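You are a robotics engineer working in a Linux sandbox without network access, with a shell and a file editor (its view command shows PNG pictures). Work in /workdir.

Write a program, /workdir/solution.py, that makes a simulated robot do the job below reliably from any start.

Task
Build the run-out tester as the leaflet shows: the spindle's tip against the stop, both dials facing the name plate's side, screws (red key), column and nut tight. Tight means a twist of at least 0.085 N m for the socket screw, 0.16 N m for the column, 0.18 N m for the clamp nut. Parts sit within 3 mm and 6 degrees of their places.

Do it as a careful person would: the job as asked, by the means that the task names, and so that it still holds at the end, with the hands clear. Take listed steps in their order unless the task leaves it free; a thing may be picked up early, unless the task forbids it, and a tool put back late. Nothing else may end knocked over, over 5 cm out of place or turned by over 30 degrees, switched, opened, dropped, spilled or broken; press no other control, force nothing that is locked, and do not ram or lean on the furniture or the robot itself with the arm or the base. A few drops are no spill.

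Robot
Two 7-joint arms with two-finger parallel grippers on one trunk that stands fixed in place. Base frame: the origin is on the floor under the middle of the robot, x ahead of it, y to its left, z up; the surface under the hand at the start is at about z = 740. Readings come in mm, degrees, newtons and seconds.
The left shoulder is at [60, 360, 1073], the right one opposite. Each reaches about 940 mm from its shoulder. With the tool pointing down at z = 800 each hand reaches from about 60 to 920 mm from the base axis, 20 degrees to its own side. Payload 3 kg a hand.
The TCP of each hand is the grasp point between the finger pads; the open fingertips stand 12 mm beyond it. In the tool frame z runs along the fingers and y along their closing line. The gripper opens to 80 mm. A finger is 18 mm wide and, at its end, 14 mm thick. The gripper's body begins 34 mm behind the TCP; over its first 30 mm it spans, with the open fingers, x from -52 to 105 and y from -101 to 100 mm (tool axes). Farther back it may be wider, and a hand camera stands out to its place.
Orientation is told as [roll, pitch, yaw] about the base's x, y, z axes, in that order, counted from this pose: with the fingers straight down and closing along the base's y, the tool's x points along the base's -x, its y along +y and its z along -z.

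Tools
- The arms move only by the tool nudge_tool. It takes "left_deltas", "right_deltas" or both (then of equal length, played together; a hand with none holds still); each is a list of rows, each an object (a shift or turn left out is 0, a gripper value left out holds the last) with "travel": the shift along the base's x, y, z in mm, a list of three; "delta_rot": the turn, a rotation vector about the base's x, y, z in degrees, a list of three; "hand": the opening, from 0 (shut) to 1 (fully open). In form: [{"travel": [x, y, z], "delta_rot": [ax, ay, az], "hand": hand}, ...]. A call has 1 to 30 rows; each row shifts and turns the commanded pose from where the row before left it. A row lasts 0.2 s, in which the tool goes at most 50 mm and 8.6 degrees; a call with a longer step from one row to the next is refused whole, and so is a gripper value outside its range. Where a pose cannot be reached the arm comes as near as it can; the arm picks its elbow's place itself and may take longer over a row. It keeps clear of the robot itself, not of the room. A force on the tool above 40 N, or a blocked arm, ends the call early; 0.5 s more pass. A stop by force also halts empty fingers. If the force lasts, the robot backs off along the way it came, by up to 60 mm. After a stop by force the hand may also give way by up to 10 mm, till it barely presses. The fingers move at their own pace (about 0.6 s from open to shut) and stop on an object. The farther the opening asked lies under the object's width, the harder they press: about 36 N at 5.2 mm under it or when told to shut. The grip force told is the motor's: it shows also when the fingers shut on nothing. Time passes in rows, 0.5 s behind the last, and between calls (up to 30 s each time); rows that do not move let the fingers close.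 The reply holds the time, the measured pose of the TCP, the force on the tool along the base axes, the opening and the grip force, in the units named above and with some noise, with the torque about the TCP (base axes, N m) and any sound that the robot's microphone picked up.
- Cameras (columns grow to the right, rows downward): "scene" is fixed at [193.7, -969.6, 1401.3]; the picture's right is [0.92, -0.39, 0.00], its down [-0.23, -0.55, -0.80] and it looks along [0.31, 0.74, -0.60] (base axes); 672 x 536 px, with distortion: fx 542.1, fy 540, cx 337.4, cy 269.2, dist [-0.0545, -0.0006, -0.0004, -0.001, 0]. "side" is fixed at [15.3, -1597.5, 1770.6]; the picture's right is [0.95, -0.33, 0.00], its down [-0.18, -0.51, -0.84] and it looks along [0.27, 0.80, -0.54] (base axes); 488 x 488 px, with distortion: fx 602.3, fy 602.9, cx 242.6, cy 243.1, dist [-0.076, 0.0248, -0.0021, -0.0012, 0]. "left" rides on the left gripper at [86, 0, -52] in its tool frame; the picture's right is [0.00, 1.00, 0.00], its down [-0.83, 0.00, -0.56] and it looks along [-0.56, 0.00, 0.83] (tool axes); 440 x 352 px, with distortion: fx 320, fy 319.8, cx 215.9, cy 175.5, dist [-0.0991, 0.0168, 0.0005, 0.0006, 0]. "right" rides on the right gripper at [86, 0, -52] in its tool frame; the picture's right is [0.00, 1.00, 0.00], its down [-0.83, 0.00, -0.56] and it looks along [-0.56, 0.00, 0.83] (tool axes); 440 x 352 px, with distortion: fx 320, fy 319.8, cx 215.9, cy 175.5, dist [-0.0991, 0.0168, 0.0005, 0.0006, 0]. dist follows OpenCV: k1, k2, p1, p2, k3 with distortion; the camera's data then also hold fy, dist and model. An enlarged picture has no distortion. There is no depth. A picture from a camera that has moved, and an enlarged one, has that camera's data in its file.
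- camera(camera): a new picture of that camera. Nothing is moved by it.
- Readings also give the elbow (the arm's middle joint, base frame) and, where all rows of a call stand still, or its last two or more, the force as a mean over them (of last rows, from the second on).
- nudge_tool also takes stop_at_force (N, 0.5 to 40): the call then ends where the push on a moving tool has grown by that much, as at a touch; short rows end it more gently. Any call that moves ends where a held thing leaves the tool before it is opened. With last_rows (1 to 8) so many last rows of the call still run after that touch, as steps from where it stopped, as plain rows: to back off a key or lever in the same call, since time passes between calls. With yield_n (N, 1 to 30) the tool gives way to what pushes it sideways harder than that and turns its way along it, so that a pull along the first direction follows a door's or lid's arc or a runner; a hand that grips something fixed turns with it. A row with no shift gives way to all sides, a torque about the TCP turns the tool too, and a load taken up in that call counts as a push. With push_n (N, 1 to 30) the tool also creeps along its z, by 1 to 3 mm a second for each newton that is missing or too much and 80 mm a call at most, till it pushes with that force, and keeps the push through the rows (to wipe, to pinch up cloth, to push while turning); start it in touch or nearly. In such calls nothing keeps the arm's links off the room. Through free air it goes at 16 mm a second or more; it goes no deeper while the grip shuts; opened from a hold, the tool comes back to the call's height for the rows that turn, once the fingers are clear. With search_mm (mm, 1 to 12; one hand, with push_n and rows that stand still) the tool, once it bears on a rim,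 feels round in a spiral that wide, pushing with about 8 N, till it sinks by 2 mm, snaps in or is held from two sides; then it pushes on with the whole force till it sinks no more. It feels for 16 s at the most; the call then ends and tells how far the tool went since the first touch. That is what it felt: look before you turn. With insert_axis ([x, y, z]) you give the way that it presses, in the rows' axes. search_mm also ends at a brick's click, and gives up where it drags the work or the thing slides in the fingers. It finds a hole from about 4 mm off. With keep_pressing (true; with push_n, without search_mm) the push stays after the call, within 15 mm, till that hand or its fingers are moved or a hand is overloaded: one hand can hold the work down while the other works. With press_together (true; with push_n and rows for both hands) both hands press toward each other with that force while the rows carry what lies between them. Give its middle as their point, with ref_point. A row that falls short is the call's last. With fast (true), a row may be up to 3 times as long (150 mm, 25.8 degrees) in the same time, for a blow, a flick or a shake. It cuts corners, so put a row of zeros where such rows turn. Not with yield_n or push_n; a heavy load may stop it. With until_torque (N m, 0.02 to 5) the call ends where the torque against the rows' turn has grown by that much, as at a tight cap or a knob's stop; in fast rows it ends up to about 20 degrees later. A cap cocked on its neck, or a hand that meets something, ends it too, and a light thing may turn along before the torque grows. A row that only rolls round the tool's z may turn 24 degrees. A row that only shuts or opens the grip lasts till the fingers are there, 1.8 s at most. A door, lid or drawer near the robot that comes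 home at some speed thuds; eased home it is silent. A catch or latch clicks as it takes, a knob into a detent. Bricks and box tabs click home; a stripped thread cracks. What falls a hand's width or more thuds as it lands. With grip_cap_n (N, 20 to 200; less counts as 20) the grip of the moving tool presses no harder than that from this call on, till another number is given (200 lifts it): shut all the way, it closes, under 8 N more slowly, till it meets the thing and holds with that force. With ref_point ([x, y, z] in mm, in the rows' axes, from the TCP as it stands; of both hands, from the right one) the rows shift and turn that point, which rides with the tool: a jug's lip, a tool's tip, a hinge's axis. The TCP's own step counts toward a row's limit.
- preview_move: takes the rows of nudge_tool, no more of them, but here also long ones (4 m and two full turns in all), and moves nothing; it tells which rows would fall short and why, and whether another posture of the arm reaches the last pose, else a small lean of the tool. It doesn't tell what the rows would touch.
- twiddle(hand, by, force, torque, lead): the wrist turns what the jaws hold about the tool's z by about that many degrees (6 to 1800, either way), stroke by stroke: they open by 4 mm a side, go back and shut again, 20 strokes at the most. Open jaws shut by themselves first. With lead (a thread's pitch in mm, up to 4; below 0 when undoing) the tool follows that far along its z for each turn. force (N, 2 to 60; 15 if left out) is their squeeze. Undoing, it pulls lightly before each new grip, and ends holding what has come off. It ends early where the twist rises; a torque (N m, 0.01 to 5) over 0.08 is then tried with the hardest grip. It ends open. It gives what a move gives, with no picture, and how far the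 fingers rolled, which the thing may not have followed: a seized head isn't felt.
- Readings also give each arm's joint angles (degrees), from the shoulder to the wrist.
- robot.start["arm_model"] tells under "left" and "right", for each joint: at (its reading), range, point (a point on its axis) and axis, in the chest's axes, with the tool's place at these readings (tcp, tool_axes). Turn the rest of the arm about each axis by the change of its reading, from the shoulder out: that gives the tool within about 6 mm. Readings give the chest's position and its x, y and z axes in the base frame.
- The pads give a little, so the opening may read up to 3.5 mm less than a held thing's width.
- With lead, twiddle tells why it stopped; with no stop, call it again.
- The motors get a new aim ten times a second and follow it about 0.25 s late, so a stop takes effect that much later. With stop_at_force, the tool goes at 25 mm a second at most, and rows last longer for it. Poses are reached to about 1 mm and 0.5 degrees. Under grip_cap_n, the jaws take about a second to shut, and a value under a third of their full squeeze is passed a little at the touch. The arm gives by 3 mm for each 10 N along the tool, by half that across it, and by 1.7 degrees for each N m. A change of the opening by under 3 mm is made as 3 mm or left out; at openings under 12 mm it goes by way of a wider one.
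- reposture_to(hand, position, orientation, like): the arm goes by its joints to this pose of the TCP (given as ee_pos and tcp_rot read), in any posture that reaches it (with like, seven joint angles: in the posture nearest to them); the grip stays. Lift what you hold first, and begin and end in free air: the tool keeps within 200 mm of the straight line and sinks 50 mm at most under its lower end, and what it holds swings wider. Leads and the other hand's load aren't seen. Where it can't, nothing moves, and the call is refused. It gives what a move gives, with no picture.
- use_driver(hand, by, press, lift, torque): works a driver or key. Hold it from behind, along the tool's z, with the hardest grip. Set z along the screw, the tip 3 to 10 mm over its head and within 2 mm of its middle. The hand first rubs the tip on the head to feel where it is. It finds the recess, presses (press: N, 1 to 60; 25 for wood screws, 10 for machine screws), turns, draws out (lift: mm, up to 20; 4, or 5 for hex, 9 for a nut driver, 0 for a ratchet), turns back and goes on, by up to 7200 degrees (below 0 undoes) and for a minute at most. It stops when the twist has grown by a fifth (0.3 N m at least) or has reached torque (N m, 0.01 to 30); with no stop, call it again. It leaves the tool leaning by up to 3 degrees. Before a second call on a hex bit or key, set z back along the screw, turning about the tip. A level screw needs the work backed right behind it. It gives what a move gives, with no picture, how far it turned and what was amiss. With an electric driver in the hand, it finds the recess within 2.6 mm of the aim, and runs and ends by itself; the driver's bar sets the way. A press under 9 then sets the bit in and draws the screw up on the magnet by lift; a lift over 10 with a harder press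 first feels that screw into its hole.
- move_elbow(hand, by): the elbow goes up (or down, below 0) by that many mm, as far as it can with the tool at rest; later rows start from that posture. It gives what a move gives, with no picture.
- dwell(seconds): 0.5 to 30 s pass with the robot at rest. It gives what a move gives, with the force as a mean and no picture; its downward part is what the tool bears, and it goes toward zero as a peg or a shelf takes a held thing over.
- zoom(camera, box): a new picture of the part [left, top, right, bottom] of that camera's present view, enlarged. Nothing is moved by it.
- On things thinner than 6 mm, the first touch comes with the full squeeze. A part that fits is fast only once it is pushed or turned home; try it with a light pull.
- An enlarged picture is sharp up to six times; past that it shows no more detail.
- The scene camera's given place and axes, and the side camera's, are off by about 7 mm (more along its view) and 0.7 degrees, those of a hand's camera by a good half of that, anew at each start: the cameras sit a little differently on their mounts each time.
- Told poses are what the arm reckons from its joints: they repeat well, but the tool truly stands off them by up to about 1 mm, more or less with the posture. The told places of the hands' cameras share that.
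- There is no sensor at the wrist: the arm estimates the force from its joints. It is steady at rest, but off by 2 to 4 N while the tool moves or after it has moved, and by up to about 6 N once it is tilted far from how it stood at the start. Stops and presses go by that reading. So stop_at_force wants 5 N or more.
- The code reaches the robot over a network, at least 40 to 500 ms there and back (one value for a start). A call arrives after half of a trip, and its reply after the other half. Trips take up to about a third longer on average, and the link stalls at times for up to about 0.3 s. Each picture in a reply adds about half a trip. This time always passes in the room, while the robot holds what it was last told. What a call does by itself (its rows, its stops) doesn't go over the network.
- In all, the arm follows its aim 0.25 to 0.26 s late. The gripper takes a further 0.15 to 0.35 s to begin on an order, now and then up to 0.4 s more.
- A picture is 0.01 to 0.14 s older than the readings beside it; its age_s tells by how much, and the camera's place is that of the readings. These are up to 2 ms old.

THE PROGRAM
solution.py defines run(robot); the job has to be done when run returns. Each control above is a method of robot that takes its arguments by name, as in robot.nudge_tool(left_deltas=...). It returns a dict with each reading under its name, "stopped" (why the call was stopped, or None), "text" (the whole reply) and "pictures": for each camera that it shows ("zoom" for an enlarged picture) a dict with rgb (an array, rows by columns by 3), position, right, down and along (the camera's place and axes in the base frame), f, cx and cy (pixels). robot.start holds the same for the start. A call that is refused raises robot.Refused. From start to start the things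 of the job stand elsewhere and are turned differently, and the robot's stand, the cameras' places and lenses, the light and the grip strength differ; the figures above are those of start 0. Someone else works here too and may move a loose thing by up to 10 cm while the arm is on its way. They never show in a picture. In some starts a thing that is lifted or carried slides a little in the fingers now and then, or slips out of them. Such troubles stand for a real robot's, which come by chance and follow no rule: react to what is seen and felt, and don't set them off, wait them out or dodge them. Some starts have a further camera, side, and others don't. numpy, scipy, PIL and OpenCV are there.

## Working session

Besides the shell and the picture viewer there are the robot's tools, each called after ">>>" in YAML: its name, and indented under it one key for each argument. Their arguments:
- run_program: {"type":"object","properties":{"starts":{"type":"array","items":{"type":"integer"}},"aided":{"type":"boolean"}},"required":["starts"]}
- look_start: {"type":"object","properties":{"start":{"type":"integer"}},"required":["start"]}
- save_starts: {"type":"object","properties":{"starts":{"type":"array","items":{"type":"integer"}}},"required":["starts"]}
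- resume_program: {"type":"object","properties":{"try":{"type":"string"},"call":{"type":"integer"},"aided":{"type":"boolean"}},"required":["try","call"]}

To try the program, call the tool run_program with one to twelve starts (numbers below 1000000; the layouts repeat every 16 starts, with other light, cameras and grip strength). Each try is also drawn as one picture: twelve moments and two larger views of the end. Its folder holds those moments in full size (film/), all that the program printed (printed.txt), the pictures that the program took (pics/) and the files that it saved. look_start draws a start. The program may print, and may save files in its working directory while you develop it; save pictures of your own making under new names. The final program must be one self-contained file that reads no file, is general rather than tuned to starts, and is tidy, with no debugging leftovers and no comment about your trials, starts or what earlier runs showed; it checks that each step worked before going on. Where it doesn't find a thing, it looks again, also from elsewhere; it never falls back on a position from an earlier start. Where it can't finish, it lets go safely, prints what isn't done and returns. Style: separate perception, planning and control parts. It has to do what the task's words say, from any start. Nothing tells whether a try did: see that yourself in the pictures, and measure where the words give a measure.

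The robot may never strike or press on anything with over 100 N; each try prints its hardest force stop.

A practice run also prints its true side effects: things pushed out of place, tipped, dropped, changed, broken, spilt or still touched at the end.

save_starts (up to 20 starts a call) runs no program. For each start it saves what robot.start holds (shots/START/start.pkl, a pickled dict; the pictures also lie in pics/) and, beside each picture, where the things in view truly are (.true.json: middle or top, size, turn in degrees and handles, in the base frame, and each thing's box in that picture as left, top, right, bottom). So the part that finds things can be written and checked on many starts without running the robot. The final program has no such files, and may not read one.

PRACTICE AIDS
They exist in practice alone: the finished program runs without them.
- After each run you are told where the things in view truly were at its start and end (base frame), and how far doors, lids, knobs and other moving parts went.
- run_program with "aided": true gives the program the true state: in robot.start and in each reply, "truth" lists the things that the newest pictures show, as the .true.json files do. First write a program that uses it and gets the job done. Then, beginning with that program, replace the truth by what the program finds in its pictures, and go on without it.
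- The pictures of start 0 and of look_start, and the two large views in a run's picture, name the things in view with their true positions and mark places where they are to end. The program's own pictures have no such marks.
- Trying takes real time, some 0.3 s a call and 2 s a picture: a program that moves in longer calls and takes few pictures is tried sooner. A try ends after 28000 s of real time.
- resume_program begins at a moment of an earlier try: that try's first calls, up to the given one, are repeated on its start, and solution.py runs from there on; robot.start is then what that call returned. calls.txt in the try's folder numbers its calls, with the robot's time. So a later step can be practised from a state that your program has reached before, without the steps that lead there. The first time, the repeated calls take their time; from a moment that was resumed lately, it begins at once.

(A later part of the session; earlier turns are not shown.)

```bash
cd /workdir && cat src/88_fitting.py src/89_tightening.py src/85_handling.py
```

```text
# ======================================================================================
# Control: putting parts in
# ======================================================================================

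class Fitter:
    def __init__(self, rig, world, mover, eyes, handler):
        self.rig, self.world, self.mover, self.eyes, self.handler = rig, world, mover, eyes, handler

    def bring(self, part, fixture, goals, entry, mates=(), coaxial=False):
        """Brings a part over one of some poses in a fixture's frame; returns the contact that puts it there."""
        places = lambda: [fixture.T @ T for T in goals]
        for _ in range(4):
            arm = self.handler.fetch(part, places(), entry, coaxial)
            contact = self.handler.planner.put(arm, places(), entry)
            if contact is None:
                continue
            self.mover.park(self.rig.other(arm))
            self.handler.approach(contact, shifted(contact.T, (entry + HOVER) * Z))
            goal = inverse(fixture.T) @ contact.part_pose
            G = self.eyes.line_up(arm, fixture, goal, mates)
            aimed = shifted(contact.T, (G - fixture.T @ goal)[:3, 3])
            if (np.array(gap(G @ inverse(arm.hold), aimed)) < (4, 3)).all():
                return replace(contact, grasp=arm.grasp, part_pose=G)
        raise Failure(f"the {part.kind.name} could not be brought to its place")

    def put_in(self, part, seat):
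        """Brings a part to its seat and lets it down; returns the contact by which it is still held."""
        mates = [other for other in self.world.built if other.kind in seat.mates]
        contact = self.bring(part, self.world.base, seat.poses(), seat.entry, mates, seat.by_hand)
        if part.kind is VEE:
            self.tip_in(contact)
        self.lower(contact, seat.entry)
        return contact

    def lower(self, contact, entry):
        """Lets a part down to its place, feeling for the way in where it bears on a rim."""
        arm, part = contact.arm, contact.arm.load
        left = lambda: arm.T[2, 3] - contact.T[2, 3]
        if left() > entry + 3:
            self.mover.settle(arm, shifted(contact.T, (entry + 3) * Z))
            self.mover.slide(arm, shifted(arm.aim, -(left() + 1) * Z), 2.0, 8.0)
        for _ in range(3):
            before = left()
            if before < 1.2:
                break
            self.rig.play(arm, [arm.aim] * 3, push_n=12, search_mm=4, insert_axis=[0, 0, -1])
            if left() > before - 1:
                break
        if not -8 < left() < min(entry / 2, 3) or np.linalg.norm((part.T - contact.part_pose)[:2, 3]) > 6:
            self.mover.slide(arm, shifted(arm.aim, (entry + HOVER - left()) * Z), 4.0)
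            raise Failure(f"the {part.kind.name} did not go in")

    def tip_in(self, contact):
        """Sets a vee block into its pocket, which has no lead-in: one corner first, and that into the pocket's corner."""
        arm = contact.arm
        side = max((-1, 1), key=lambda sign: -(contact.part_pose[:3, 0] * sign) @ contact.T[:3, 2])
        corner = np.array([7.0 * side, 15, 0])

        def tool(tilt, inward):
            lean = turn(X, -tilt) @ turn(Y, side * tilt)
            lifted = pose(corner + (-side * inward, -inward, POCKET_DEPTH), lean) @ pose(-corner)
            return contact.part_pose @ lifted @ contact.grasp.T

        stages = [tool(5, 1.5), tool(5, -1.8), tool(4, -0.6), tool(0, 0), tool(0, 0)]
        self.mover.slide(arm, shifted(stages[0], 7 * Z))
        self.mover.settle(arm, shifted(stages[0], 2 * Z))
        self.mover.slide(arm, shifted(arm.aim, -7 * Z), 1.5, 6.0)
        path = [pose(arm.aim[:3, 3] + (T - stages[0])[:3, 3], T[:3, :3] @ stages[0][:3, :3].T @ arm.aim[:3, :3])
                for A, B in zip(stages, stages[1:]) for T in glide(A, B, 0.6, 1.0)]
        self.rig.play(arm, path, push_n=9, insert_axis=[0, 0, -1])

    def release(self, contact, fixture, rests=lambda T: [T]):
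        """Lets go of a part at its place on a fixture and makes sure that it stays there."""
        arm, part = contact.arm, contact.arm.load
        self.handler.let_go(arm, contact.opening)
        if not self.eyes.finds_at(part, fixture, rests(inverse(fixture.T) @ contact.part_pose), arm):
            raise Failure(f"the {part.kind.name} does not sit in its place")

    def stow(self, key):
        """Puts the key back into its block."""
        (kind, T), = HOLDERS[KEY]
        board = next(board for board in self.world.boards if board.kind is kind)
        contact = self.bring(key, board, [T], KEY_BLOCK_HEIGHT)
        self.lower(contact, KEY_BLOCK_HEIGHT)
        self.release(contact, board)

    @contextlib.contextmanager
    def fingers_at(self, push):
        """Brings the shut fingers to where a push on the tester begins, and takes them back afterwards.

        Gives the push as it is after a look at the base by that hand."""
        arm, base, before = push.arm, self.world.base, self.world.base.T
        self.handler.planner.shunned.append((arm, push.T))
        self.mover.park(self.rig.other(arm))
        self.rig.grip(arm, 0)
        self.mover.travel(arm, backed(push.start, STAND_OFF), push.posture, push.start)
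        self.eyes.refit(base, [self.eyes.view(arm)])
        push = replace(push, T=base.T @ inverse(before) @ push.T)
        try:
            self.mover.slide(arm, backed(push.start, 18))
            if not self.mover.slide(arm, push.start, 3.0, 8.0):
                raise Failure("the fingers met something on their way in")
            yield push
            self.mover.slide(arm, push.start, 2.0)
        finally:
            self.mover.slide(arm, shifted(arm.aim, -2 * unit(push.run_up)), 2.0)
            self.mover.slide(arm, backed(arm.aim, STAND_OFF))

    def push_home(self, seat):
        """Pushes the spindle along the vees with the shut fingers till its tip meets the stop."""
        planned = self.handler.planner.spindle_push(seat)
        if planned is None:
            raise Failure("the spindle's end is out of reach")
        with self.fingers_at(planned) as push:
            arm, way = push.arm, unit(push.run_up)
            short = lambda: (push.T - arm.T)[:3, 3] @ way
            for _ in range(3):
                if short() > 0.3:
                    self.mover.slide(arm, shifted(arm.aim, (short() + 1.5) * way), 0.5, 6.0)
            arrived = short() < 0.8
        seat.part.T = self.world.base.T @ seat.T
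        if not arrived:
            raise Failure("the spindle did not slide to the stop")
# ======================================================================================
# Control: tightening
# ======================================================================================

SEATED = 2.2        # how far a threaded part may seem to stand above its seat and yet be down
LOOK_OVER = 18.0    # how high the key's tip is over a socket while that is looked at
KEY_TWIST = 0.3     # N m; the wrist's own friction counts toward it
PECKS = ((0, 0), (0, 0), (0, 0), (0.8, 0), (-0.8, 0))       # where the key tries for a socket, in turn


class Tightener:
    def __init__(self, rig, world, mover, eyes, fitter):
        self.rig, self.world, self.mover, self.eyes, self.fitter = rig, world, mover, eyes, fitter
        self.handler, self.planner = fitter.handler, fitter.handler.planner

    def free_arc(self, arm, start, about, angle, step):
        """As much of a turn about the vertical through a point, from a pose on, as the room and the wrist allow."""
        room, hand = self.mover.room(arm), hand_shape(arm.width + 8)
        path = arc(start, about, np.clip(angle, *arm.chain.roll_left(arm.joints)), step)
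        return list(itertools.takewhile(lambda T: room.around(hand, T, 3) > 2, path))

    # ---- with the key

    def drive(self, seat, key):
        """Runs a socket screw down with the key, stroke by stroke, and tightens it."""
        base, head = self.world.base, seat.T[:3, 3] + (SCREW_LENGTH + seat.thread.length) * Z
        if any(arm.load is key and not arm.grasp.coaxial for arm in self.rig.arms):
            self.fitter.stow(key)
        arm = self.fitter.bring(key, base, [pose(head + 6 * Z, turn(Z, yaw)) for yaw in range(0, 360, 30)], 0, coaxial=True).arm
        try:
            socket = self.find_socket(arm, apply(seat.part.T, SCREW_LENGTH * Z))
            self.feel_tip(arm, socket)
            self.run_down(arm, socket, seat.thread)
        finally:
            self.draw_out(arm)
        if self.eyes.height_over(arm, seat) > SEATED:
            raise Failure("the socket screw is not down")

    def draw_out(self, arm):
        """Lifts the key out of a socket; where it binds, it is eased round."""
        for angle in (-4, -4, 12):
            if self.mover.slide(arm, shifted(arm.aim, LOOK_OVER * Z), 4.0, 12.0):
                return
            self.mover.slide(arm, arm.aim @ spin(Z, angle))

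    def with_tip_at(self, arm, point, yaw=None):
        """The tool pose that has the key upright, its tip at a point and its handle along yaw."""
        return pose(point, turn(Z, heading(arm.load.T[:3, 0]) if yaw is None else yaw)) @ inverse(arm.hold)

    def swing_over(self, arm, socket, angle):
        """Lifts the key to where the camera sees the socket past it, and turns it by up to so much."""
        lift = glide(arm.aim, shifted(arm.aim, (socket[2] + LOOK_OVER - arm.load.T[2, 3]) * Z), 8.0)
        self.rig.play(arm, lift + lift[-1:] + self.free_arc(arm, lift[-1], socket, angle, 25), fast=True)

    def find_socket(self, arm, near):
        """The middle of a screw's socket, as seen from two sides."""
        lines = [self.eyes.socket(arm, near)[0]]
        self.swing_over(arm, near, 160 if arm.chain.roll_left(arm.joints)[1] > 120 else -160)
        lines.append(self.eyes.socket(arm, near)[0])
        if angle_between(lines[0][1], lines[1][1]) < 15 or np.linalg.norm(crossing(lines) - near) > 8:
            raise Failure("the screw's socket could not be placed")
        return crossing(lines)

    def feel_tip(self, arm, socket):
        """The camera tells on which sight line the key's tip is; a touch on the screw's rim tells how far along."""
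        key = arm.load
        self.mover.slide(arm, self.with_tip_at(arm, socket + 6 * Z + 3.5 * key.T[:3, 1]), 6.0)
        if self.mover.slide(arm, shifted(arm.aim, -13 * Z), 1.2, 6.0):
            raise Failure("the key did not meet the screw")
        sight = key.T[:3, 3] - apply(arm.T, arm.camera.place)
        arm.holds(key, shifted(key.T, sight / sight[2] * (socket[2] + COUNTERSINK - key.T[2, 3])))

    def run_down(self, arm, socket, thread):
        """Before each stroke the socket is looked at: for how its flats stand, and for how far down it has gone."""
        misses, spare = 0, thread.length + 4
        while misses < len(PECKS) and spare > 0:
            self.swing_over(arm, socket, 360)
            self.mover.straighten(arm)
            sight, flat = self.eyes.socket(arm, socket)
            off = crossing([sight, (socket, Z)]) - socket
            if np.linalg.norm(off[:2]) > 1.6 or abs(off[2]) > 4.5:
                raise Failure("the screw is not where it was")
            socket = socket + 0.5 * off[2] * Z
            if not self.enter(arm, socket + off * (1, 1, 0), flat, PECKS[misses]):
                misses += 1
                continue
            roll = arm.joints[6]
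            if self.key_stroke(arm, socket, thread):
                return
            sunk = thread.pitch * abs(arm.joints[6] - roll) / 360
            misses, spare, socket = 0, spare - max(sunk, 0.3), socket - sunk * Z
        raise Failure("the key does not turn the screw")

    def enter(self, arm, socket, flat, offset):
        """Turns the key to suit the socket and lets it down; tells whether it has gone in."""
        yaw = heading(arm.load.T[:3, 0])
        yaw -= (yaw - flat + 6) % 60 - 6
        over = self.with_tip_at(arm, socket + 4 * Z + turn(Z, yaw) @ (*offset, 0), yaw)
        self.mover.slide(arm, over, 5.0)
        self.mover.slide(arm, shifted(over, (over @ arm.hold - arm.load.T)[:3, 3] - 7 * Z), 2.5)
        if arm.load.T[2, 3] > socket[2] + 2.8:
            raise Failure("the key has slid in the fingers")
        return arm.load.T[2, 3] < socket[2] + 0.35

    def key_stroke(self, arm, socket, thread):
        """Turns the key clockwise as far as it goes; tells whether the screw is tight: it then stops the key again and again."""
        def stopped(angle, step, **options):
            start = shifted(arm.aim, (arm.load.T - arm.aim @ arm.hold)[:3, 3] * (1, 1, 0))
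            path = self.free_arc(arm, start, socket, angle, step)
            path = [shifted(T, -thread.pitch * step * count / 360 * Z) for count, T in enumerate(path)]
            return bool(path) and bool(self.rig.play(arm, path, until_torque=KEY_TWIST, **options)["stopped"])

        tight = stopped(-360, 25, fast=True) and stopped(-20, 2) and stopped(-12, 2)
        self.mover.slide(arm, arc(arm.aim, socket, 4, 4)[0])
        return tight

    # ---- by hand

    def start_thread(self, contact):
        """Turns a part that has just been set on its thread for as far as there is room, so that the thread takes."""
        arm = contact.arm
        path = self.free_arc(arm, arm.aim, arm.load.T[:3, 3], -90, 6)
        if path:
            self.rig.play(arm, path, until_torque=0.25)

    def tighten(self, seat, gauge_seat):
        """Tightens the column or the nut by hand. The nut would drag the gauge arm round, so the other hand bars that."""
        plan = seat.kind is NUT and self.planner.steadied_strokes(seat.part, seat.thread, gauge_seat)
        plan = plan or self.planner.strokes(seat.part, seat.thread)
        if plan is None:
            raise Failure(f"there is no room to turn the {seat.kind.name}")
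        if plan.helper is None:
            self.mover.park(self.rig.other(plan.arm))
            return self.turn_down(seat, plan)
        with self.fitter.fingers_at(plan.helper) as push:
            self.mover.slide(push.arm, shifted(push.T, (push.arm.aim - push.arm.T)[:3, 3]), 1.0, 6.0)
            self.turn_down(seat, plan)

    def turn_down(self, seat, plan):
        """Screws a part down between the fingers, stroke by stroke, till it is tight.

        The arm's own friction can stop a stroke, so it takes several stops in a row. Weak fingers slip under the
        twist that is tried first; they make more turns than the thread has, and then try the least twist slowly."""
        part, thread, arm, start = seat.part, seat.thread, plan.arm, plan.start
        self.rig.grip(arm, thread.opening)
        self.mover.travel(arm, backed(start, STAND_OFF), plan.posture, start)
        left = self.eyes.height_over(arm, seat)
        start = pose(apply(part.T, thread.grip_height * Z), start[:3, :3])
        self.mover.slide(arm, backed(start, 8), 4.0, 10.0)
        self.mover.settle(arm, start)
        lowest = shifted(arm.aim, -left * Z)

        def stops(count, degrees, span, pace, twist):
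            """Whether, within so many degrees, the twist ends so many strokes in a row early."""
            nonlocal left
            streak = 0
            while streak < count and degrees > 0:
                turned, stopped = self.stroke(arm, shifted(lowest, left * Z), span, thread, pace if left < SEATED else 10, twist)
                streak = streak + 1 if stopped and turned < 45 else 0
                left, degrees = max(0.0, left - thread.pitch * turned / 360), degrees - turned
            return streak == count

        try:
            tight = stops(3, 360 * (thread.length + 2.5) / thread.pitch, plan.span, thread.pace, 1.6 * thread.twist) or \
                stops(2, 400, 40, 3, thread.twist)
        finally:
            self.handler.let_go(arm, thread.opening)
        if self.eyes.height_over(arm, seat) > SEATED or not tight:
            raise Failure(f"the {part.kind.name} did not get tight")

    def stroke(self, arm, start, span, thread, pace, twist):
        """Takes a new grip at a pose and turns clockwise, pace degrees a row, till the twist has grown by so much.

        The hand comes to the pose the same way round, so that the joints' friction does not count as twist.
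        Returns how far it turned, and whether the twist stopped it."""
        before = arc(start, start[:3, 3], 4, 4)[-1]
        if self.rig.play(arm, glide(arm.aim, before, turn_step=20) + [start])["stopped"]:
            raise Failure("the hand met something while it took a new grip")
        self.rig.grip(arm, 0)
        if abs(arm.width - thread.width + 1) > 3:
            raise Failure("the fingers did not get their grip")
        reply = self.rig.play(arm, arc(arm.aim, arm.aim[:3, 3], -span, pace), until_torque=twist)
        turned = gap(start, arm.T)[1]
        self.rig.grip(arm, thread.opening)
        return turned, bool(reply["stopped"])
# ======================================================================================
# Control: taking parts, passing them from hand to hand, and laying them down
# ======================================================================================

FROM_THE_OPEN = 9.0     # about what a plan costs at most for a part that lies in the open


class Handler:
    def __init__(self, rig, world, mover, eyes):
        self.rig, self.world, self.mover, self.eyes = rig, world, mover, eyes
        self.planner = Planner(world, rig.arms)

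    def fetch(self, part, goals, entry, coaxial=False):
        """Gets a part into a hand that can put it at one of the goals, and returns that hand's arm."""
        for arm in self.rig.arms:
            if arm.load is part:
                if (arm.grasp.coaxial or not coaxial) and self.planner.put(arm, goals, entry):
                    return arm
                plan = self.planner.pass_on(arm, goals, entry, coaxial)
                if plan:
                    return self.hand_over(part, plan)
            if arm.load:
                self.put_down(arm)
        plan = self.uncover(part, goals, entry, coaxial)
        self.pick(part, plan.take)
        return self.hand_over(part, plan) if plan.give else plan.take.arm

    def uncover(self, part, goals, entry, coaxial):
        """Finds a part and moves what is in the way, or the part itself, till there is a good plan for it."""
        moved = []
        while len(moved) < 5:
            self.eyes.locate(part)
            others = [other for other in self.world.loose() if other.T is not None and other not in moved + [part]
                      and other.kind is not KEY]
            on_top = lying_on(part, others)
            if on_top:
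                moved.append(on_top[0])
                self.eyes.locate(on_top[0])
                self.lay_aside(on_top[0])
                continue
            plan = self.planner.plan(part, goals, entry, coaxial)
            if plan and (plan.cost < FROM_THE_OPEN + 2 or part in moved):
                return plan
            limit = plan.cost - FROM_THE_OPEN if plan else np.inf
            neighbours = [] if plan else [other for other in sorted(others, key=part.distance_to) if part.distance_to(other) < 40]
            nuisance = next((each for each in [part] + neighbours if moved.count(each) < 2 and self.lay_aside(each, limit)), None)
            if nuisance:
                moved.append(nuisance)
            elif plan:
                return plan
            else:
                break
        raise Failure(f"no grasp of the {part.kind.name} was found")

    def lay_aside(self, part, limit=np.inf):
        """Moves a part into the open; tells whether there was a way to that costs less than limit."""
        plan = self.planner.aside(part)
        if plan is None or plan.cost > limit:
            return False
        self.pick(part, plan.take)
        self.lay_down(plan.put, LIFT)
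        return True

    def approach(self, contact, T):
        """Travels to the pose T before a contact. One that cannot be got to is shunned from then on."""
        try:
            self.mover.travel(contact.arm, T, contact.posture, contact.T)
        except Failure:
            self.planner.shunned.append((contact.arm, contact.T))
            raise

    def pick(self, part, contact):
        arm = contact.arm
        self.mover.park(self.rig.other(arm))
        self.rig.grip(arm, contact.opening)
        self.approach(contact, backed(contact.T, STAND_OFF))
        before = part.T
        self.eyes.sight(arm, part)
        self.world.set_down(part)
        self.close_in(part, contact, shifted(contact.T, (part.T @ inverse(before) @ contact.T - contact.T)[:3, 3]))
        self.mover.rise(arm)
        if not contact.grasp.rough:
            self.eyes.in_hand(arm)

    def close_in(self, part, contact, T):
        """Goes straight in to the tool pose T and shuts the jaws on the part."""
        arm, width = contact.arm, contact.grasp.width
        self.mover.slide(arm, backed(T, 22))
        self.mover.slide(arm, shifted(T, (arm.aim[:3, 3] - arm.T[:3, 3]) * (1, 1, 0)), 4.0, 10.0)
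        tips = apply(arm.T, hand_shape(arm.width).corners)
        deep_enough = contact.grasp.spot + (T - arm.T)[:3, 3] @ T[:3, 2] < 10.6 or self.world.height(tips) < 2
        if gap(arm.T, T)[0] < 3 and deep_enough:
            self.rig.grip(arm, 0)
            if (2 if contact.grasp.rough else width - 3.8) < arm.width < width + 2.5:
                missed = apply(inverse(arm.T), T[:3, 3]) * (1, 0, 1)
                arm.pinch = arm.width if contact.grasp.rough else width
                return arm.holds(part, arm.T @ pose(missed) @ inverse(contact.grasp.T))
            self.rig.grip(arm, contact.opening)
            self.eyes.misses.append((part, part.T))
        self.planner.shunned.append((arm, contact.T))
        self.mover.slide(arm, backed(arm.aim, STAND_OFF))
        raise Failure(f"the {part.kind.name} was missed")

    def hand_over(self, part, plan):
        giver, taker = plan.give.arm, plan.receive.arm
        self.mover.park(taker)
        self.rig.grip(taker, plan.receive.opening)
        self.mover.travel(giver, plan.give.T, plan.give.posture)
        self.eyes.in_hand(giver)
        target = lambda: part.T @ inverse(plan.give.part_pose) @ plan.receive.T
        if self.mover.room(taker, part).around(hand_shape(plan.receive.opening), target(), 2) < 0.5:
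            raise Failure(f"the {part.kind.name} has slid in the fingers")
        self.mover.travel(taker, backed(target(), STAND_OFF), plan.receive.posture, target())
        self.eyes.sight(taker, part)
        giver.holds(part, part.T)
        self.close_in(part, plan.receive, target())
        self.let_go(giver, plan.give.opening)
        self.mover.park(giver)
        self.eyes.in_hand(taker)
        return taker

    def let_go(self, arm, opening):
        arm.holds(None)
        self.rig.grip(arm, opening)
        self.mover.slide(arm, backed(arm.aim, 15), 5.0)
        self.mover.slide(arm, backed(arm.aim, STAND_OFF - 15))

    def lay_down(self, contact, lift):
        """Comes down to a contact that is lift over the floor, and on till the part or a finger touches; lets go there."""
        arm = contact.arm
        self.approach(contact, shifted(contact.T, 30 * Z))
        self.mover.slide(arm, shifted(contact.T, 12 * Z))
        self.mover.slide(arm, shifted(contact.T, -(lift + 0.5) * Z), 2.0, 6.0)
        self.let_go(arm, contact.opening)

    def put_down(self, arm):
        """Lays what a hand holds in the open: if need be with the fingers straight down, however the part then lies."""
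        part, R = arm.load, arm.load.T[:3, :3]
        upright = aligning(arm.T[:3, 2], -Z) @ R
        self.mover.park(self.rig.other(arm))
        for level, lift in ((at_rest(part.kind, R), LIFT), (at_rest(part.kind, upright), LIFT), (upright, 13)):
            contact = self.planner.put(arm, resting_places(self.world, part, level, lift))
            if contact:
                return self.lay_down(contact, lift)
        raise Failure(f"no place was found for the {part.kind.name}")
```

```bash
cd /workdir && cat src/20_models.py src/25_leaflet.py; cat /tmp/t5.py
```

```text
# ======================================================================================
# Models: the kit, its surroundings and the hand. A part's z axis points up once it is built in
# ======================================================================================

DARK, LIGHT, GREEN, GOLD, BLUE, RED, WOOD, BENCH, GREY = COLOURS = range(9)
SOFT = -1       # stands for the colour of cloth, which may be brushed

TABLE_Z, BOARD_Z, BASE_Z = 740.0, 750.0, 762.0
POCKET_XS, POCKET_DEPTH, VEE_Y, SCREW_Y = (-50.0, 38.0), 5.0, -22.0, -51.0
COLUMN_XY, ROD_XY, STOP_XY = (-6.0, 48.0), (-6.0, 14.0), (-72.5, VEE_Y)
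KEY_BLOCK_HEIGHT, KEY_HANDLE, SCREW_LENGTH = 50.0, 104.5, 22.0
ARM_FLANK = (-36.0, -70.0, 3.0)     # the spot on the gauge arm that leads when the nut drags it round


def base_shape():
    shape = Shape(3, GREY).box((-100, 100), (-75, 75), (-14, 0)).box((-104, 104), (-79, 79), (-22, -14))
    shape.spacing = 1.5
    for x in POCKET_XS:
        shape.loop(rectangle((x - 7.3, x + 7.3), (-60.3, -6.7), 0))
    for xy, radius in ((COLUMN_XY, 4.9), (ROD_XY, 4.1), (STOP_XY, 4.1)):
        shape.hole((*xy, 0), radius)
    return shape


def vee_board_shape():
    shape = Shape(4, WOOD).box((-135, 135), (-155, 155), (-10, 0))
    shape.box((-110, 110), (11, 39), (0, 20.5)).box((60, 110), (-104, -76), (0, KEY_BLOCK_HEIGHT))
    for x, ys in itertools.product((-50, 34), ((94, 104.5), (115.5, 126))):
        shape.box((x - 4, x + 4), ys, (0, 25))
    shape.spacing = 2
    return shape.hole((-85, 25, 20.5), 3.3).hole((-35, 25, 20.5), 3.3).hole((85, -90, KEY_BLOCK_HEIGHT), 3.3)


def gauge_board_shape():
    shape = Shape(4, WOOD).box((-135, 135), (-155, 155), (-10, 0))
    shape.box((-110, 110), (96.5, 124.5), (0, 46)).box((50, 110), (2, 38), (0, 16.5))
    for x in (-86.5, -20):
        shape.box((x - 4, x + 4), (-135, -50.5), (0, 10))
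    shape.spacing = 2
    for x, y, radius, height in ((0, 20, 8, 12), (-70, 20, 3.5, 5), (80.5, -90.5, 3.5, 5)):
        shape.turned((radius, 0, height, 0, 0), centre=(x, y, 0))
    for centre, radius in (((-70, 110.5, 46), 4.5), ((0, 110.5, 46), 4.5), ((80, 20, 16.5), 5.4)):
        shape.hole(centre, radius)
    return shape


def leaflet_shape():
    sheet = rectangle((-210, 210), (0, 297), 0) @ turn(X, 63).T
    return Shape(8, GREY).loop(sheet).solid(np.vstack([sheet, rectangle((-210, 210), (0, 135), 0)]))


def vee_shape():
    profile = [(15, 0), (15, 34), (7, 34), (0, 27), (-7, 34), (-15, 34), (-15, 9.4), (-38, 9.4), (-38, 0)]
    shape = Shape(1.2, GREEN).prism([(-7, y, z) for y, z in profile], X * 14, [(0, 1, 2, 3), (0, 3, 4, 5, 6), (0, 6, 7, 8)])
    return shape.circle(np.array([0, -29, 9.4]), 3.3).circle(np.array([0, -29, 0]), 3.3)


def arm_shape():
    outline = [(-16, 16), (16, 16), (16, -60), (36, -60), (36, -80), (-36, -80), (-36, -60), (-16, -60)]
    shape = Shape(2, BLUE).prism([(x, y, 0) for x, y in outline], Z * 12, [(0, 1, 2, 7), (3, 4, 5, 6)])
    for (x, y, radius), z in itertools.product(((0, 0, 9.3), (0, -34, 4.3), (-23, -70, 4.2), (23, -70, 4.2)), (0, 12)):
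        shape.circle(np.array([x, y, z]), radius)
    return shape


def dial_shape():
    shape = Shape(1.5, LIGHT).turned((20, -9, 6.6, 0.7, 0), (18.8, 8.5, 9.2, 0, 0), axis=-Y)
    shape.turned((7, -26, -19, 0.4, 0), (4, -48, -26, 0.8, 0), (1.6, -68, -48, 1, 0))
    return shape.paint(DARK).turned((21, 6.6, 9, 0, 0.4), axis=-Y).turned((3.25, 19.5, 28, 0, 0.5))


def key_shape():
    tip = np.array([2.89 * turn(Z, angle) @ Y for angle in range(0, 360, 60)])
    shape = Shape(2, RED).rounded_box((-33, 33), (-7.5, 7.5), (97, 112), 4)
    shape.paint(DARK).solid(np.vstack([tip, tip + 97 * Z])).sides(0 * Z, 97 * Z, 2.85)
    shape.spacing = 0.4
    return shape.loop(tip)


def ring_shape(colour, bore, *sections):
    shape = Shape(1.2, colour).turned(*sections)
    return shape.circle(Z * sections[0][1], bore).circle(Z * sections[-1][2], bore)


@dataclass(eq=False)
class Kind:
    """A sort of thing. round: alike all round its z axis; flip: an axis about which half a turn changes nothing."""
    name: str
    shape: Shape
    colour: int
    count: int = 1
    round: bool = False
    flip: np.ndarray = None

    def likenesses(self, T):
        """The poses that look just like T, the most upright first; turns of a round thing are left out."""
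        if self.flip is None:
            return [T]
        flipped = T @ pose(self.shape.centre) @ spin(self.flip, 180) @ pose(-self.shape.centre)
        return [T, flipped] if T[2, 2] >= flipped[2, 2] - 1e-9 else [flipped, T]


@dataclass(eq=False)
class Thing:
    """Something in the room. T is its pose, or None while its place is not known."""
    kind: Kind
    T: np.ndarray = None
    score: float = 0.0

    @property
    def shape(self):
        return self.kind.shape

    @property
    def centre(self):
        return apply(self.T, self.shape.centre)

    def distance_to(self, other):
        points = np.vstack([self.shape.skin[::3], self.shape.cores])
        return float(other.shape.distance(apply(inverse(other.T) @ self.T, points)).min())


BASE = Kind("base", base_shape(), GREY)
VEE_BOARD = Kind("vee board", vee_board_shape(), WOOD)
GAUGE_BOARD = Kind("gauge board", gauge_board_shape(), WOOD)
LEAFLET = Kind("leaflet", leaflet_shape(), GREY)
VEE = Kind("vee block", vee_shape(), GREEN, count=2)
SCREW = Kind("socket screw", Shape(0.7, DARK).turned((2.85, 0, 16, 0.8, 0), (4.95, 16, 22, 0.3, 0.5)),
             DARK, count=2, round=True)
KEY = Kind("key", key_shape(), RED)
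ROD = Kind("guide rod", Shape(1.5, LIGHT).turned((4, 0, 100, 1, 1)), LIGHT, round=True, flip=X)
STOP = Kind("end stop", Shape(1.2, GOLD).turned((4, 0, 14, 1, 0), (6, 14, 52, 0, 0.8)), GOLD, round=True)
SPINDLE = Kind("spindle", Shape(1.5, LIGHT).turned((4, 0, 114, 1, 0), (5.9, 114, 140, 0.5, 1)), LIGHT, round=True)
COLUMN = Kind("column", Shape(1.5, LIGHT).turned((4.8, -12.5, 0, 1, 0), (14.3, 0, 12, 0.7, 0.7), (9, 12, 73, 0, 1),
                                                 (3.8, 73, 94, 0, 1)), LIGHT, round=True)
SLEEVE = Kind("sleeve", ring_shape(DARK, 9.4, (14, 0, 50, 0.6, 0.6)), DARK, round=True, flip=X)
ARM = Kind("gauge arm", arm_shape(), BLUE, flip=Y)
WASHER = Kind("washer", ring_shape(GOLD, 4.4, (14, 0, 8, 0.6, 0.6)), GOLD, round=True, flip=X)
NUT = Kind("clamp nut", ring_shape(DARK, 4.1, (10, 0, 5, 0.5, 0), (16.2, 5, 20, 0.7, 0.7)), DARK, round=True)
DIAL = Kind("dial", dial_shape(), LIGHT, count=2)
PARTS = (ARM, KEY, VEE, STOP, WASHER, DIAL, COLUMN, SPINDLE, ROD, SLEEVE, NUT, SCREW)
HOME = {kind: VEE_BOARD if kind in (VEE, SCREW, KEY, ROD, STOP, SPINDLE) else GAUGE_BOARD for kind in PARTS}

# Where the boards hold a part when it is stowed.
HOLDERS = {
    KEY: [(VEE_BOARD, pose((85, -90, 0)))],
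    ROD: [(VEE_BOARD, pose((85, 25, 0)))],
    STOP: [(VEE_BOARD, pose((25, 25, 6)))],
    SPINDLE: [(VEE_BOARD, pose((-70, 110, 20), frame(X, Y)))],
    SCREW: [(VEE_BOARD, pose((x, 25, 4.5))) for x in (-85, -35)],
    ARM: [(GAUGE_BOARD, pose((-20, -92.5, 10), turn(Z, -90)))],
    COLUMN: [(GAUGE_BOARD, pose((80, 20, 16.5)))],
    DIAL: [(GAUGE_BOARD, pose((x, 110.5, 72), turn(Z, yaw))) for x in (-70, 0) for yaw in (0, 180)],
}
PLAY_IN_HOLDER = ((1.5, 1.5, 0.5), (0.5, 0.5, 4))       # along and about the base's axes

FULL_OPENING = 80.0
CAMERA_IN_TOOL = pose((86, 0, -52), frame((-0.5623, 0, 0.8269), Y))

# Edges on the side of a fingertip that faces the camera, as (mm from the pad's face, z) at both ends.
FINGER_MARKS = (((9.2, -5), (9.2, 7)), ((14.3, -5), (14.3, 7)), ((1, 8.95), (8, 8.95)), ((10, 9.15), (13, 9.15)),
                ((1, -6.2), (6.5, -6.2)))


def hand_shape(opening):
    """The gripper, its camera and the last link, in the tool's frame. Its edges are marks on the fingertips."""
    return hand_kind(round(opening)).shape


@lru_cache(maxsize=None)
def hand_kind(opening):
    shape = Shape(3, DARK)
    for sign in (-1, 1):
        def slab(half_x, inner, outer, z):
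            return rectangle((-half_x, half_x), (sign * (opening / 2 + inner), sign * (opening / 2 + outer)), z)
        shape.solid(np.vstack([slab(6.5, 0, 13, 12), slab(9, 0, 14.5, 9.5), slab(9, 0, 14.5, -6)]))
        shape.solid(np.vstack([slab(9, 6, 14.5, -6), slab(10.5, 16, 26, -23)]))
        shape.solid(np.vstack([slab(10.5, 11, 26, -23), slab(10.5, 11, 26, -34)]))
    shape.box((-21, 21), (-102, 102), (-100, -34)).box((-52, -21), (-15, 15), (-100, -40))
    shape.solid(np.array([(x, y, z) for y in (-14, 14) for x, z in ((90, -46), (112, -68), (96, -83), (73, -62))]))
    shape.solid(np.array([(x, y, z) for y in (-7, 7) for x, z in ((21, -89), (21, -104), (80, -66), (85, -78))]))
    shape.turned((46, -215, -100, 0, 0)).box((-15, 15), (-104, -60), (-122, -100))
    shape.solid(np.vstack([rectangle((0, 100), (-32, 32), z) for z in (-148, -110)]) @ turn(Z, 135).T)
    shape.spacing = 0.8
    for sign, ends in itertools.product((-1, 1), FINGER_MARKS):
        shape.line(*((9, sign * (opening / 2 + y), z) for y, z in ends))
    return Kind("hand", shape, DARK)
# ======================================================================================
# Models: what the leaflet shows
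# ======================================================================================

@dataclass
class Thread:
    """A part's thread: how far it is screwed in, its pitch, and the twist (N m) at which it is tight.

    One that is turned by hand is gripped at grip_height, where it is width across, and tightened at pace degrees a row."""
    length: float
    pitch: float
    twist: float
    grip_height: float = None
    width: float = None
    pace: float = None

    @property
    def opening(self):
        return self.width + 8


@dataclass(eq=False)
class Seat:
    """Where a part goes, in the base's frame.

    entry: how far it is let down after it could first touch; mates: the kinds of parts that guide it;
    sag: how it leans under the gauge arm's weight till the nut is tight;
    finished: whether it has been tightened, or pushed home, where it needs that."""
    kind: Kind
    T: np.ndarray
    entry: float
    mates: tuple = ()
    thread: Thread = None
    sag: np.ndarray = None
    part: Thing = None
    finished: bool = False

    @property
    def by_hand(self):
        return bool(self.thread and self.thread.width)

    @property
    def loose(self):
        """The part's pose before it is screwed in or pushed home."""
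        return shifted(self.T, self.thread.length * Z if self.thread else 4.0 * X if self.kind is SPINDLE else 0)

    def poses(self):
        """The poses in which the part may be put in. The column's leave room for a first stroke beside the rod."""
        if self.kind is COLUMN:
            return [self.loose @ spin(Z, yaw) for yaw in (105, 120, 135, 285, 300, 315)]
        return same_poses(self.kind, self.loose)

    def rests(self, T):
        """The poses in which the part may stand once it has been let go of at T."""
        if self.thread:
            return [T] + [shifted(self.T, height * Z) for height in np.linspace(self.thread.length, 0, 4)]
        return [T] if self.sag is None else [self.T @ self.sag, self.T]


# The kind of part that shuts another in.
CAPTOR = {VEE: SCREW, ROD: ARM, SPINDLE: DIAL, COLUMN: SLEEVE, SLEEVE: ARM, ARM: WASHER, WASHER: NUT}


def leaflet_steps():
    """The seats of each of the leaflet's steps, in its order."""
    on_column = lambda z: pose((*COLUMN_XY, z))
    return [
        [Seat(VEE, pose((x, VEE_Y, -POCKET_DEPTH)), POCKET_DEPTH) for x in POCKET_XS],
        [Seat(SCREW, pose((x, SCREW_Y, -11.6)), 9.4, (), Thread(6.0, 1.0, 0.085)) for x in POCKET_XS],
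        [Seat(ROD, pose((*ROD_XY, -14)), 14), Seat(STOP, pose((*STOP_XY, -14)), 14)],
        [Seat(SPINDLE, pose((STOP_XY[0] + 6, VEE_Y, 27.66), frame(X, Z)), 6)],
        [Seat(COLUMN, on_column(0), 6.2, (), Thread(6.3, 1.5, 0.16, 67.5, 18, 20))],
        [Seat(SLEEVE, on_column(12), 82, (COLUMN,))],
        [Seat(ARM, on_column(62), 32, (COLUMN, ROD), sag=pose(1.75 * Z, turn(X, 7.2)))],
        [Seat(WASHER, on_column(74), 20, (COLUMN,), sag=pose((0, 0.8, 3.1), turn(X, 5.2)))],
        [Seat(NUT, on_column(82), 4.7, (COLUMN,), Thread(7.3, 1.25, 0.18, 18, 32.4, 4))],
        [Seat(DIAL, pose((x, VEE_Y, 100)), 42, (ARM,)) for x in (-29, 17)],
    ]
import sys,re; sys.path.insert(0,'/workdir/dev')
from rv import *
def greens(w,v,p,T):
    col=v.colours()[...,GREEN]; out=[]
    for x in POCKET_XS:
        pts=apply(T,np.array([(x+dx,VEE_Y+dy,27.66+2) for dx in (-3,0,3) for dy in (-1.5,0,1.5)]))
        s=v.sees(pts,w.things(p)); 
        if s.mean()<0.6: out.append(np.nan); continue
        u,vv=np.rint(v.project(pts[s])).astype(int).T; out.append(col[vv,u].mean())
    return out
def es(p,views,others,reach):
    ms=[m for m in (Matches(v,p,reach,others) for v in views) if m.count>=4]; sh=[m.share for m in ms]
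    return sum(m.share*m.residuals(p.T)[1].mean() for m in ms)/max(sum(sh),1e-9)
for f in sorted(glob.glob('/workdir/runs/03[5-8]_*/log.txt')+glob.glob('/workdir/runs/041_*/log.txt')):
    run=f.split('/')[3]; ns=sorted({int(m[1]) for l in open(f) for m in [re.match(r'\[(\d+) .*?\] shows spindle',l)] if m})
    if not ns or not glob.glob(f'/workdir/runs/{run}/views.pkl'): continue
    R=records(run)
    for n in ns[:3]:
        d=between(R,n,n)[0]; w=world_of(d); v=view_of(d); p=part(w,'spindle')
        wide=view_of(between(R,n-1,n-1)[0]) if between(R,n-1,n-1) else v
        with contextlib.suppress(Failure): Eyes(None,w,None).refit(w.base,[wide])
        o=w.things(p); s=Thing(SPINDLE,p.T); fit([s],[v],(3,2,1.2),o,[Prior(p.T,(1.0,)*3,(2.0,)*3)])
        g=greens(w,v,p,w.base.T); g2=greens(w,v,p,w.base.T@pose((0,11,4)))
        print(run[1:3],run[9:],n,'edge',*[f'{es(s,[v],o,r):.2f}' for r in (1.2,2.5,4)],'green',np.round(g,2),'shoulder',np.round(g2,2),'elev',round(90-angle_between(v.eye-p.centre,Z)))
```

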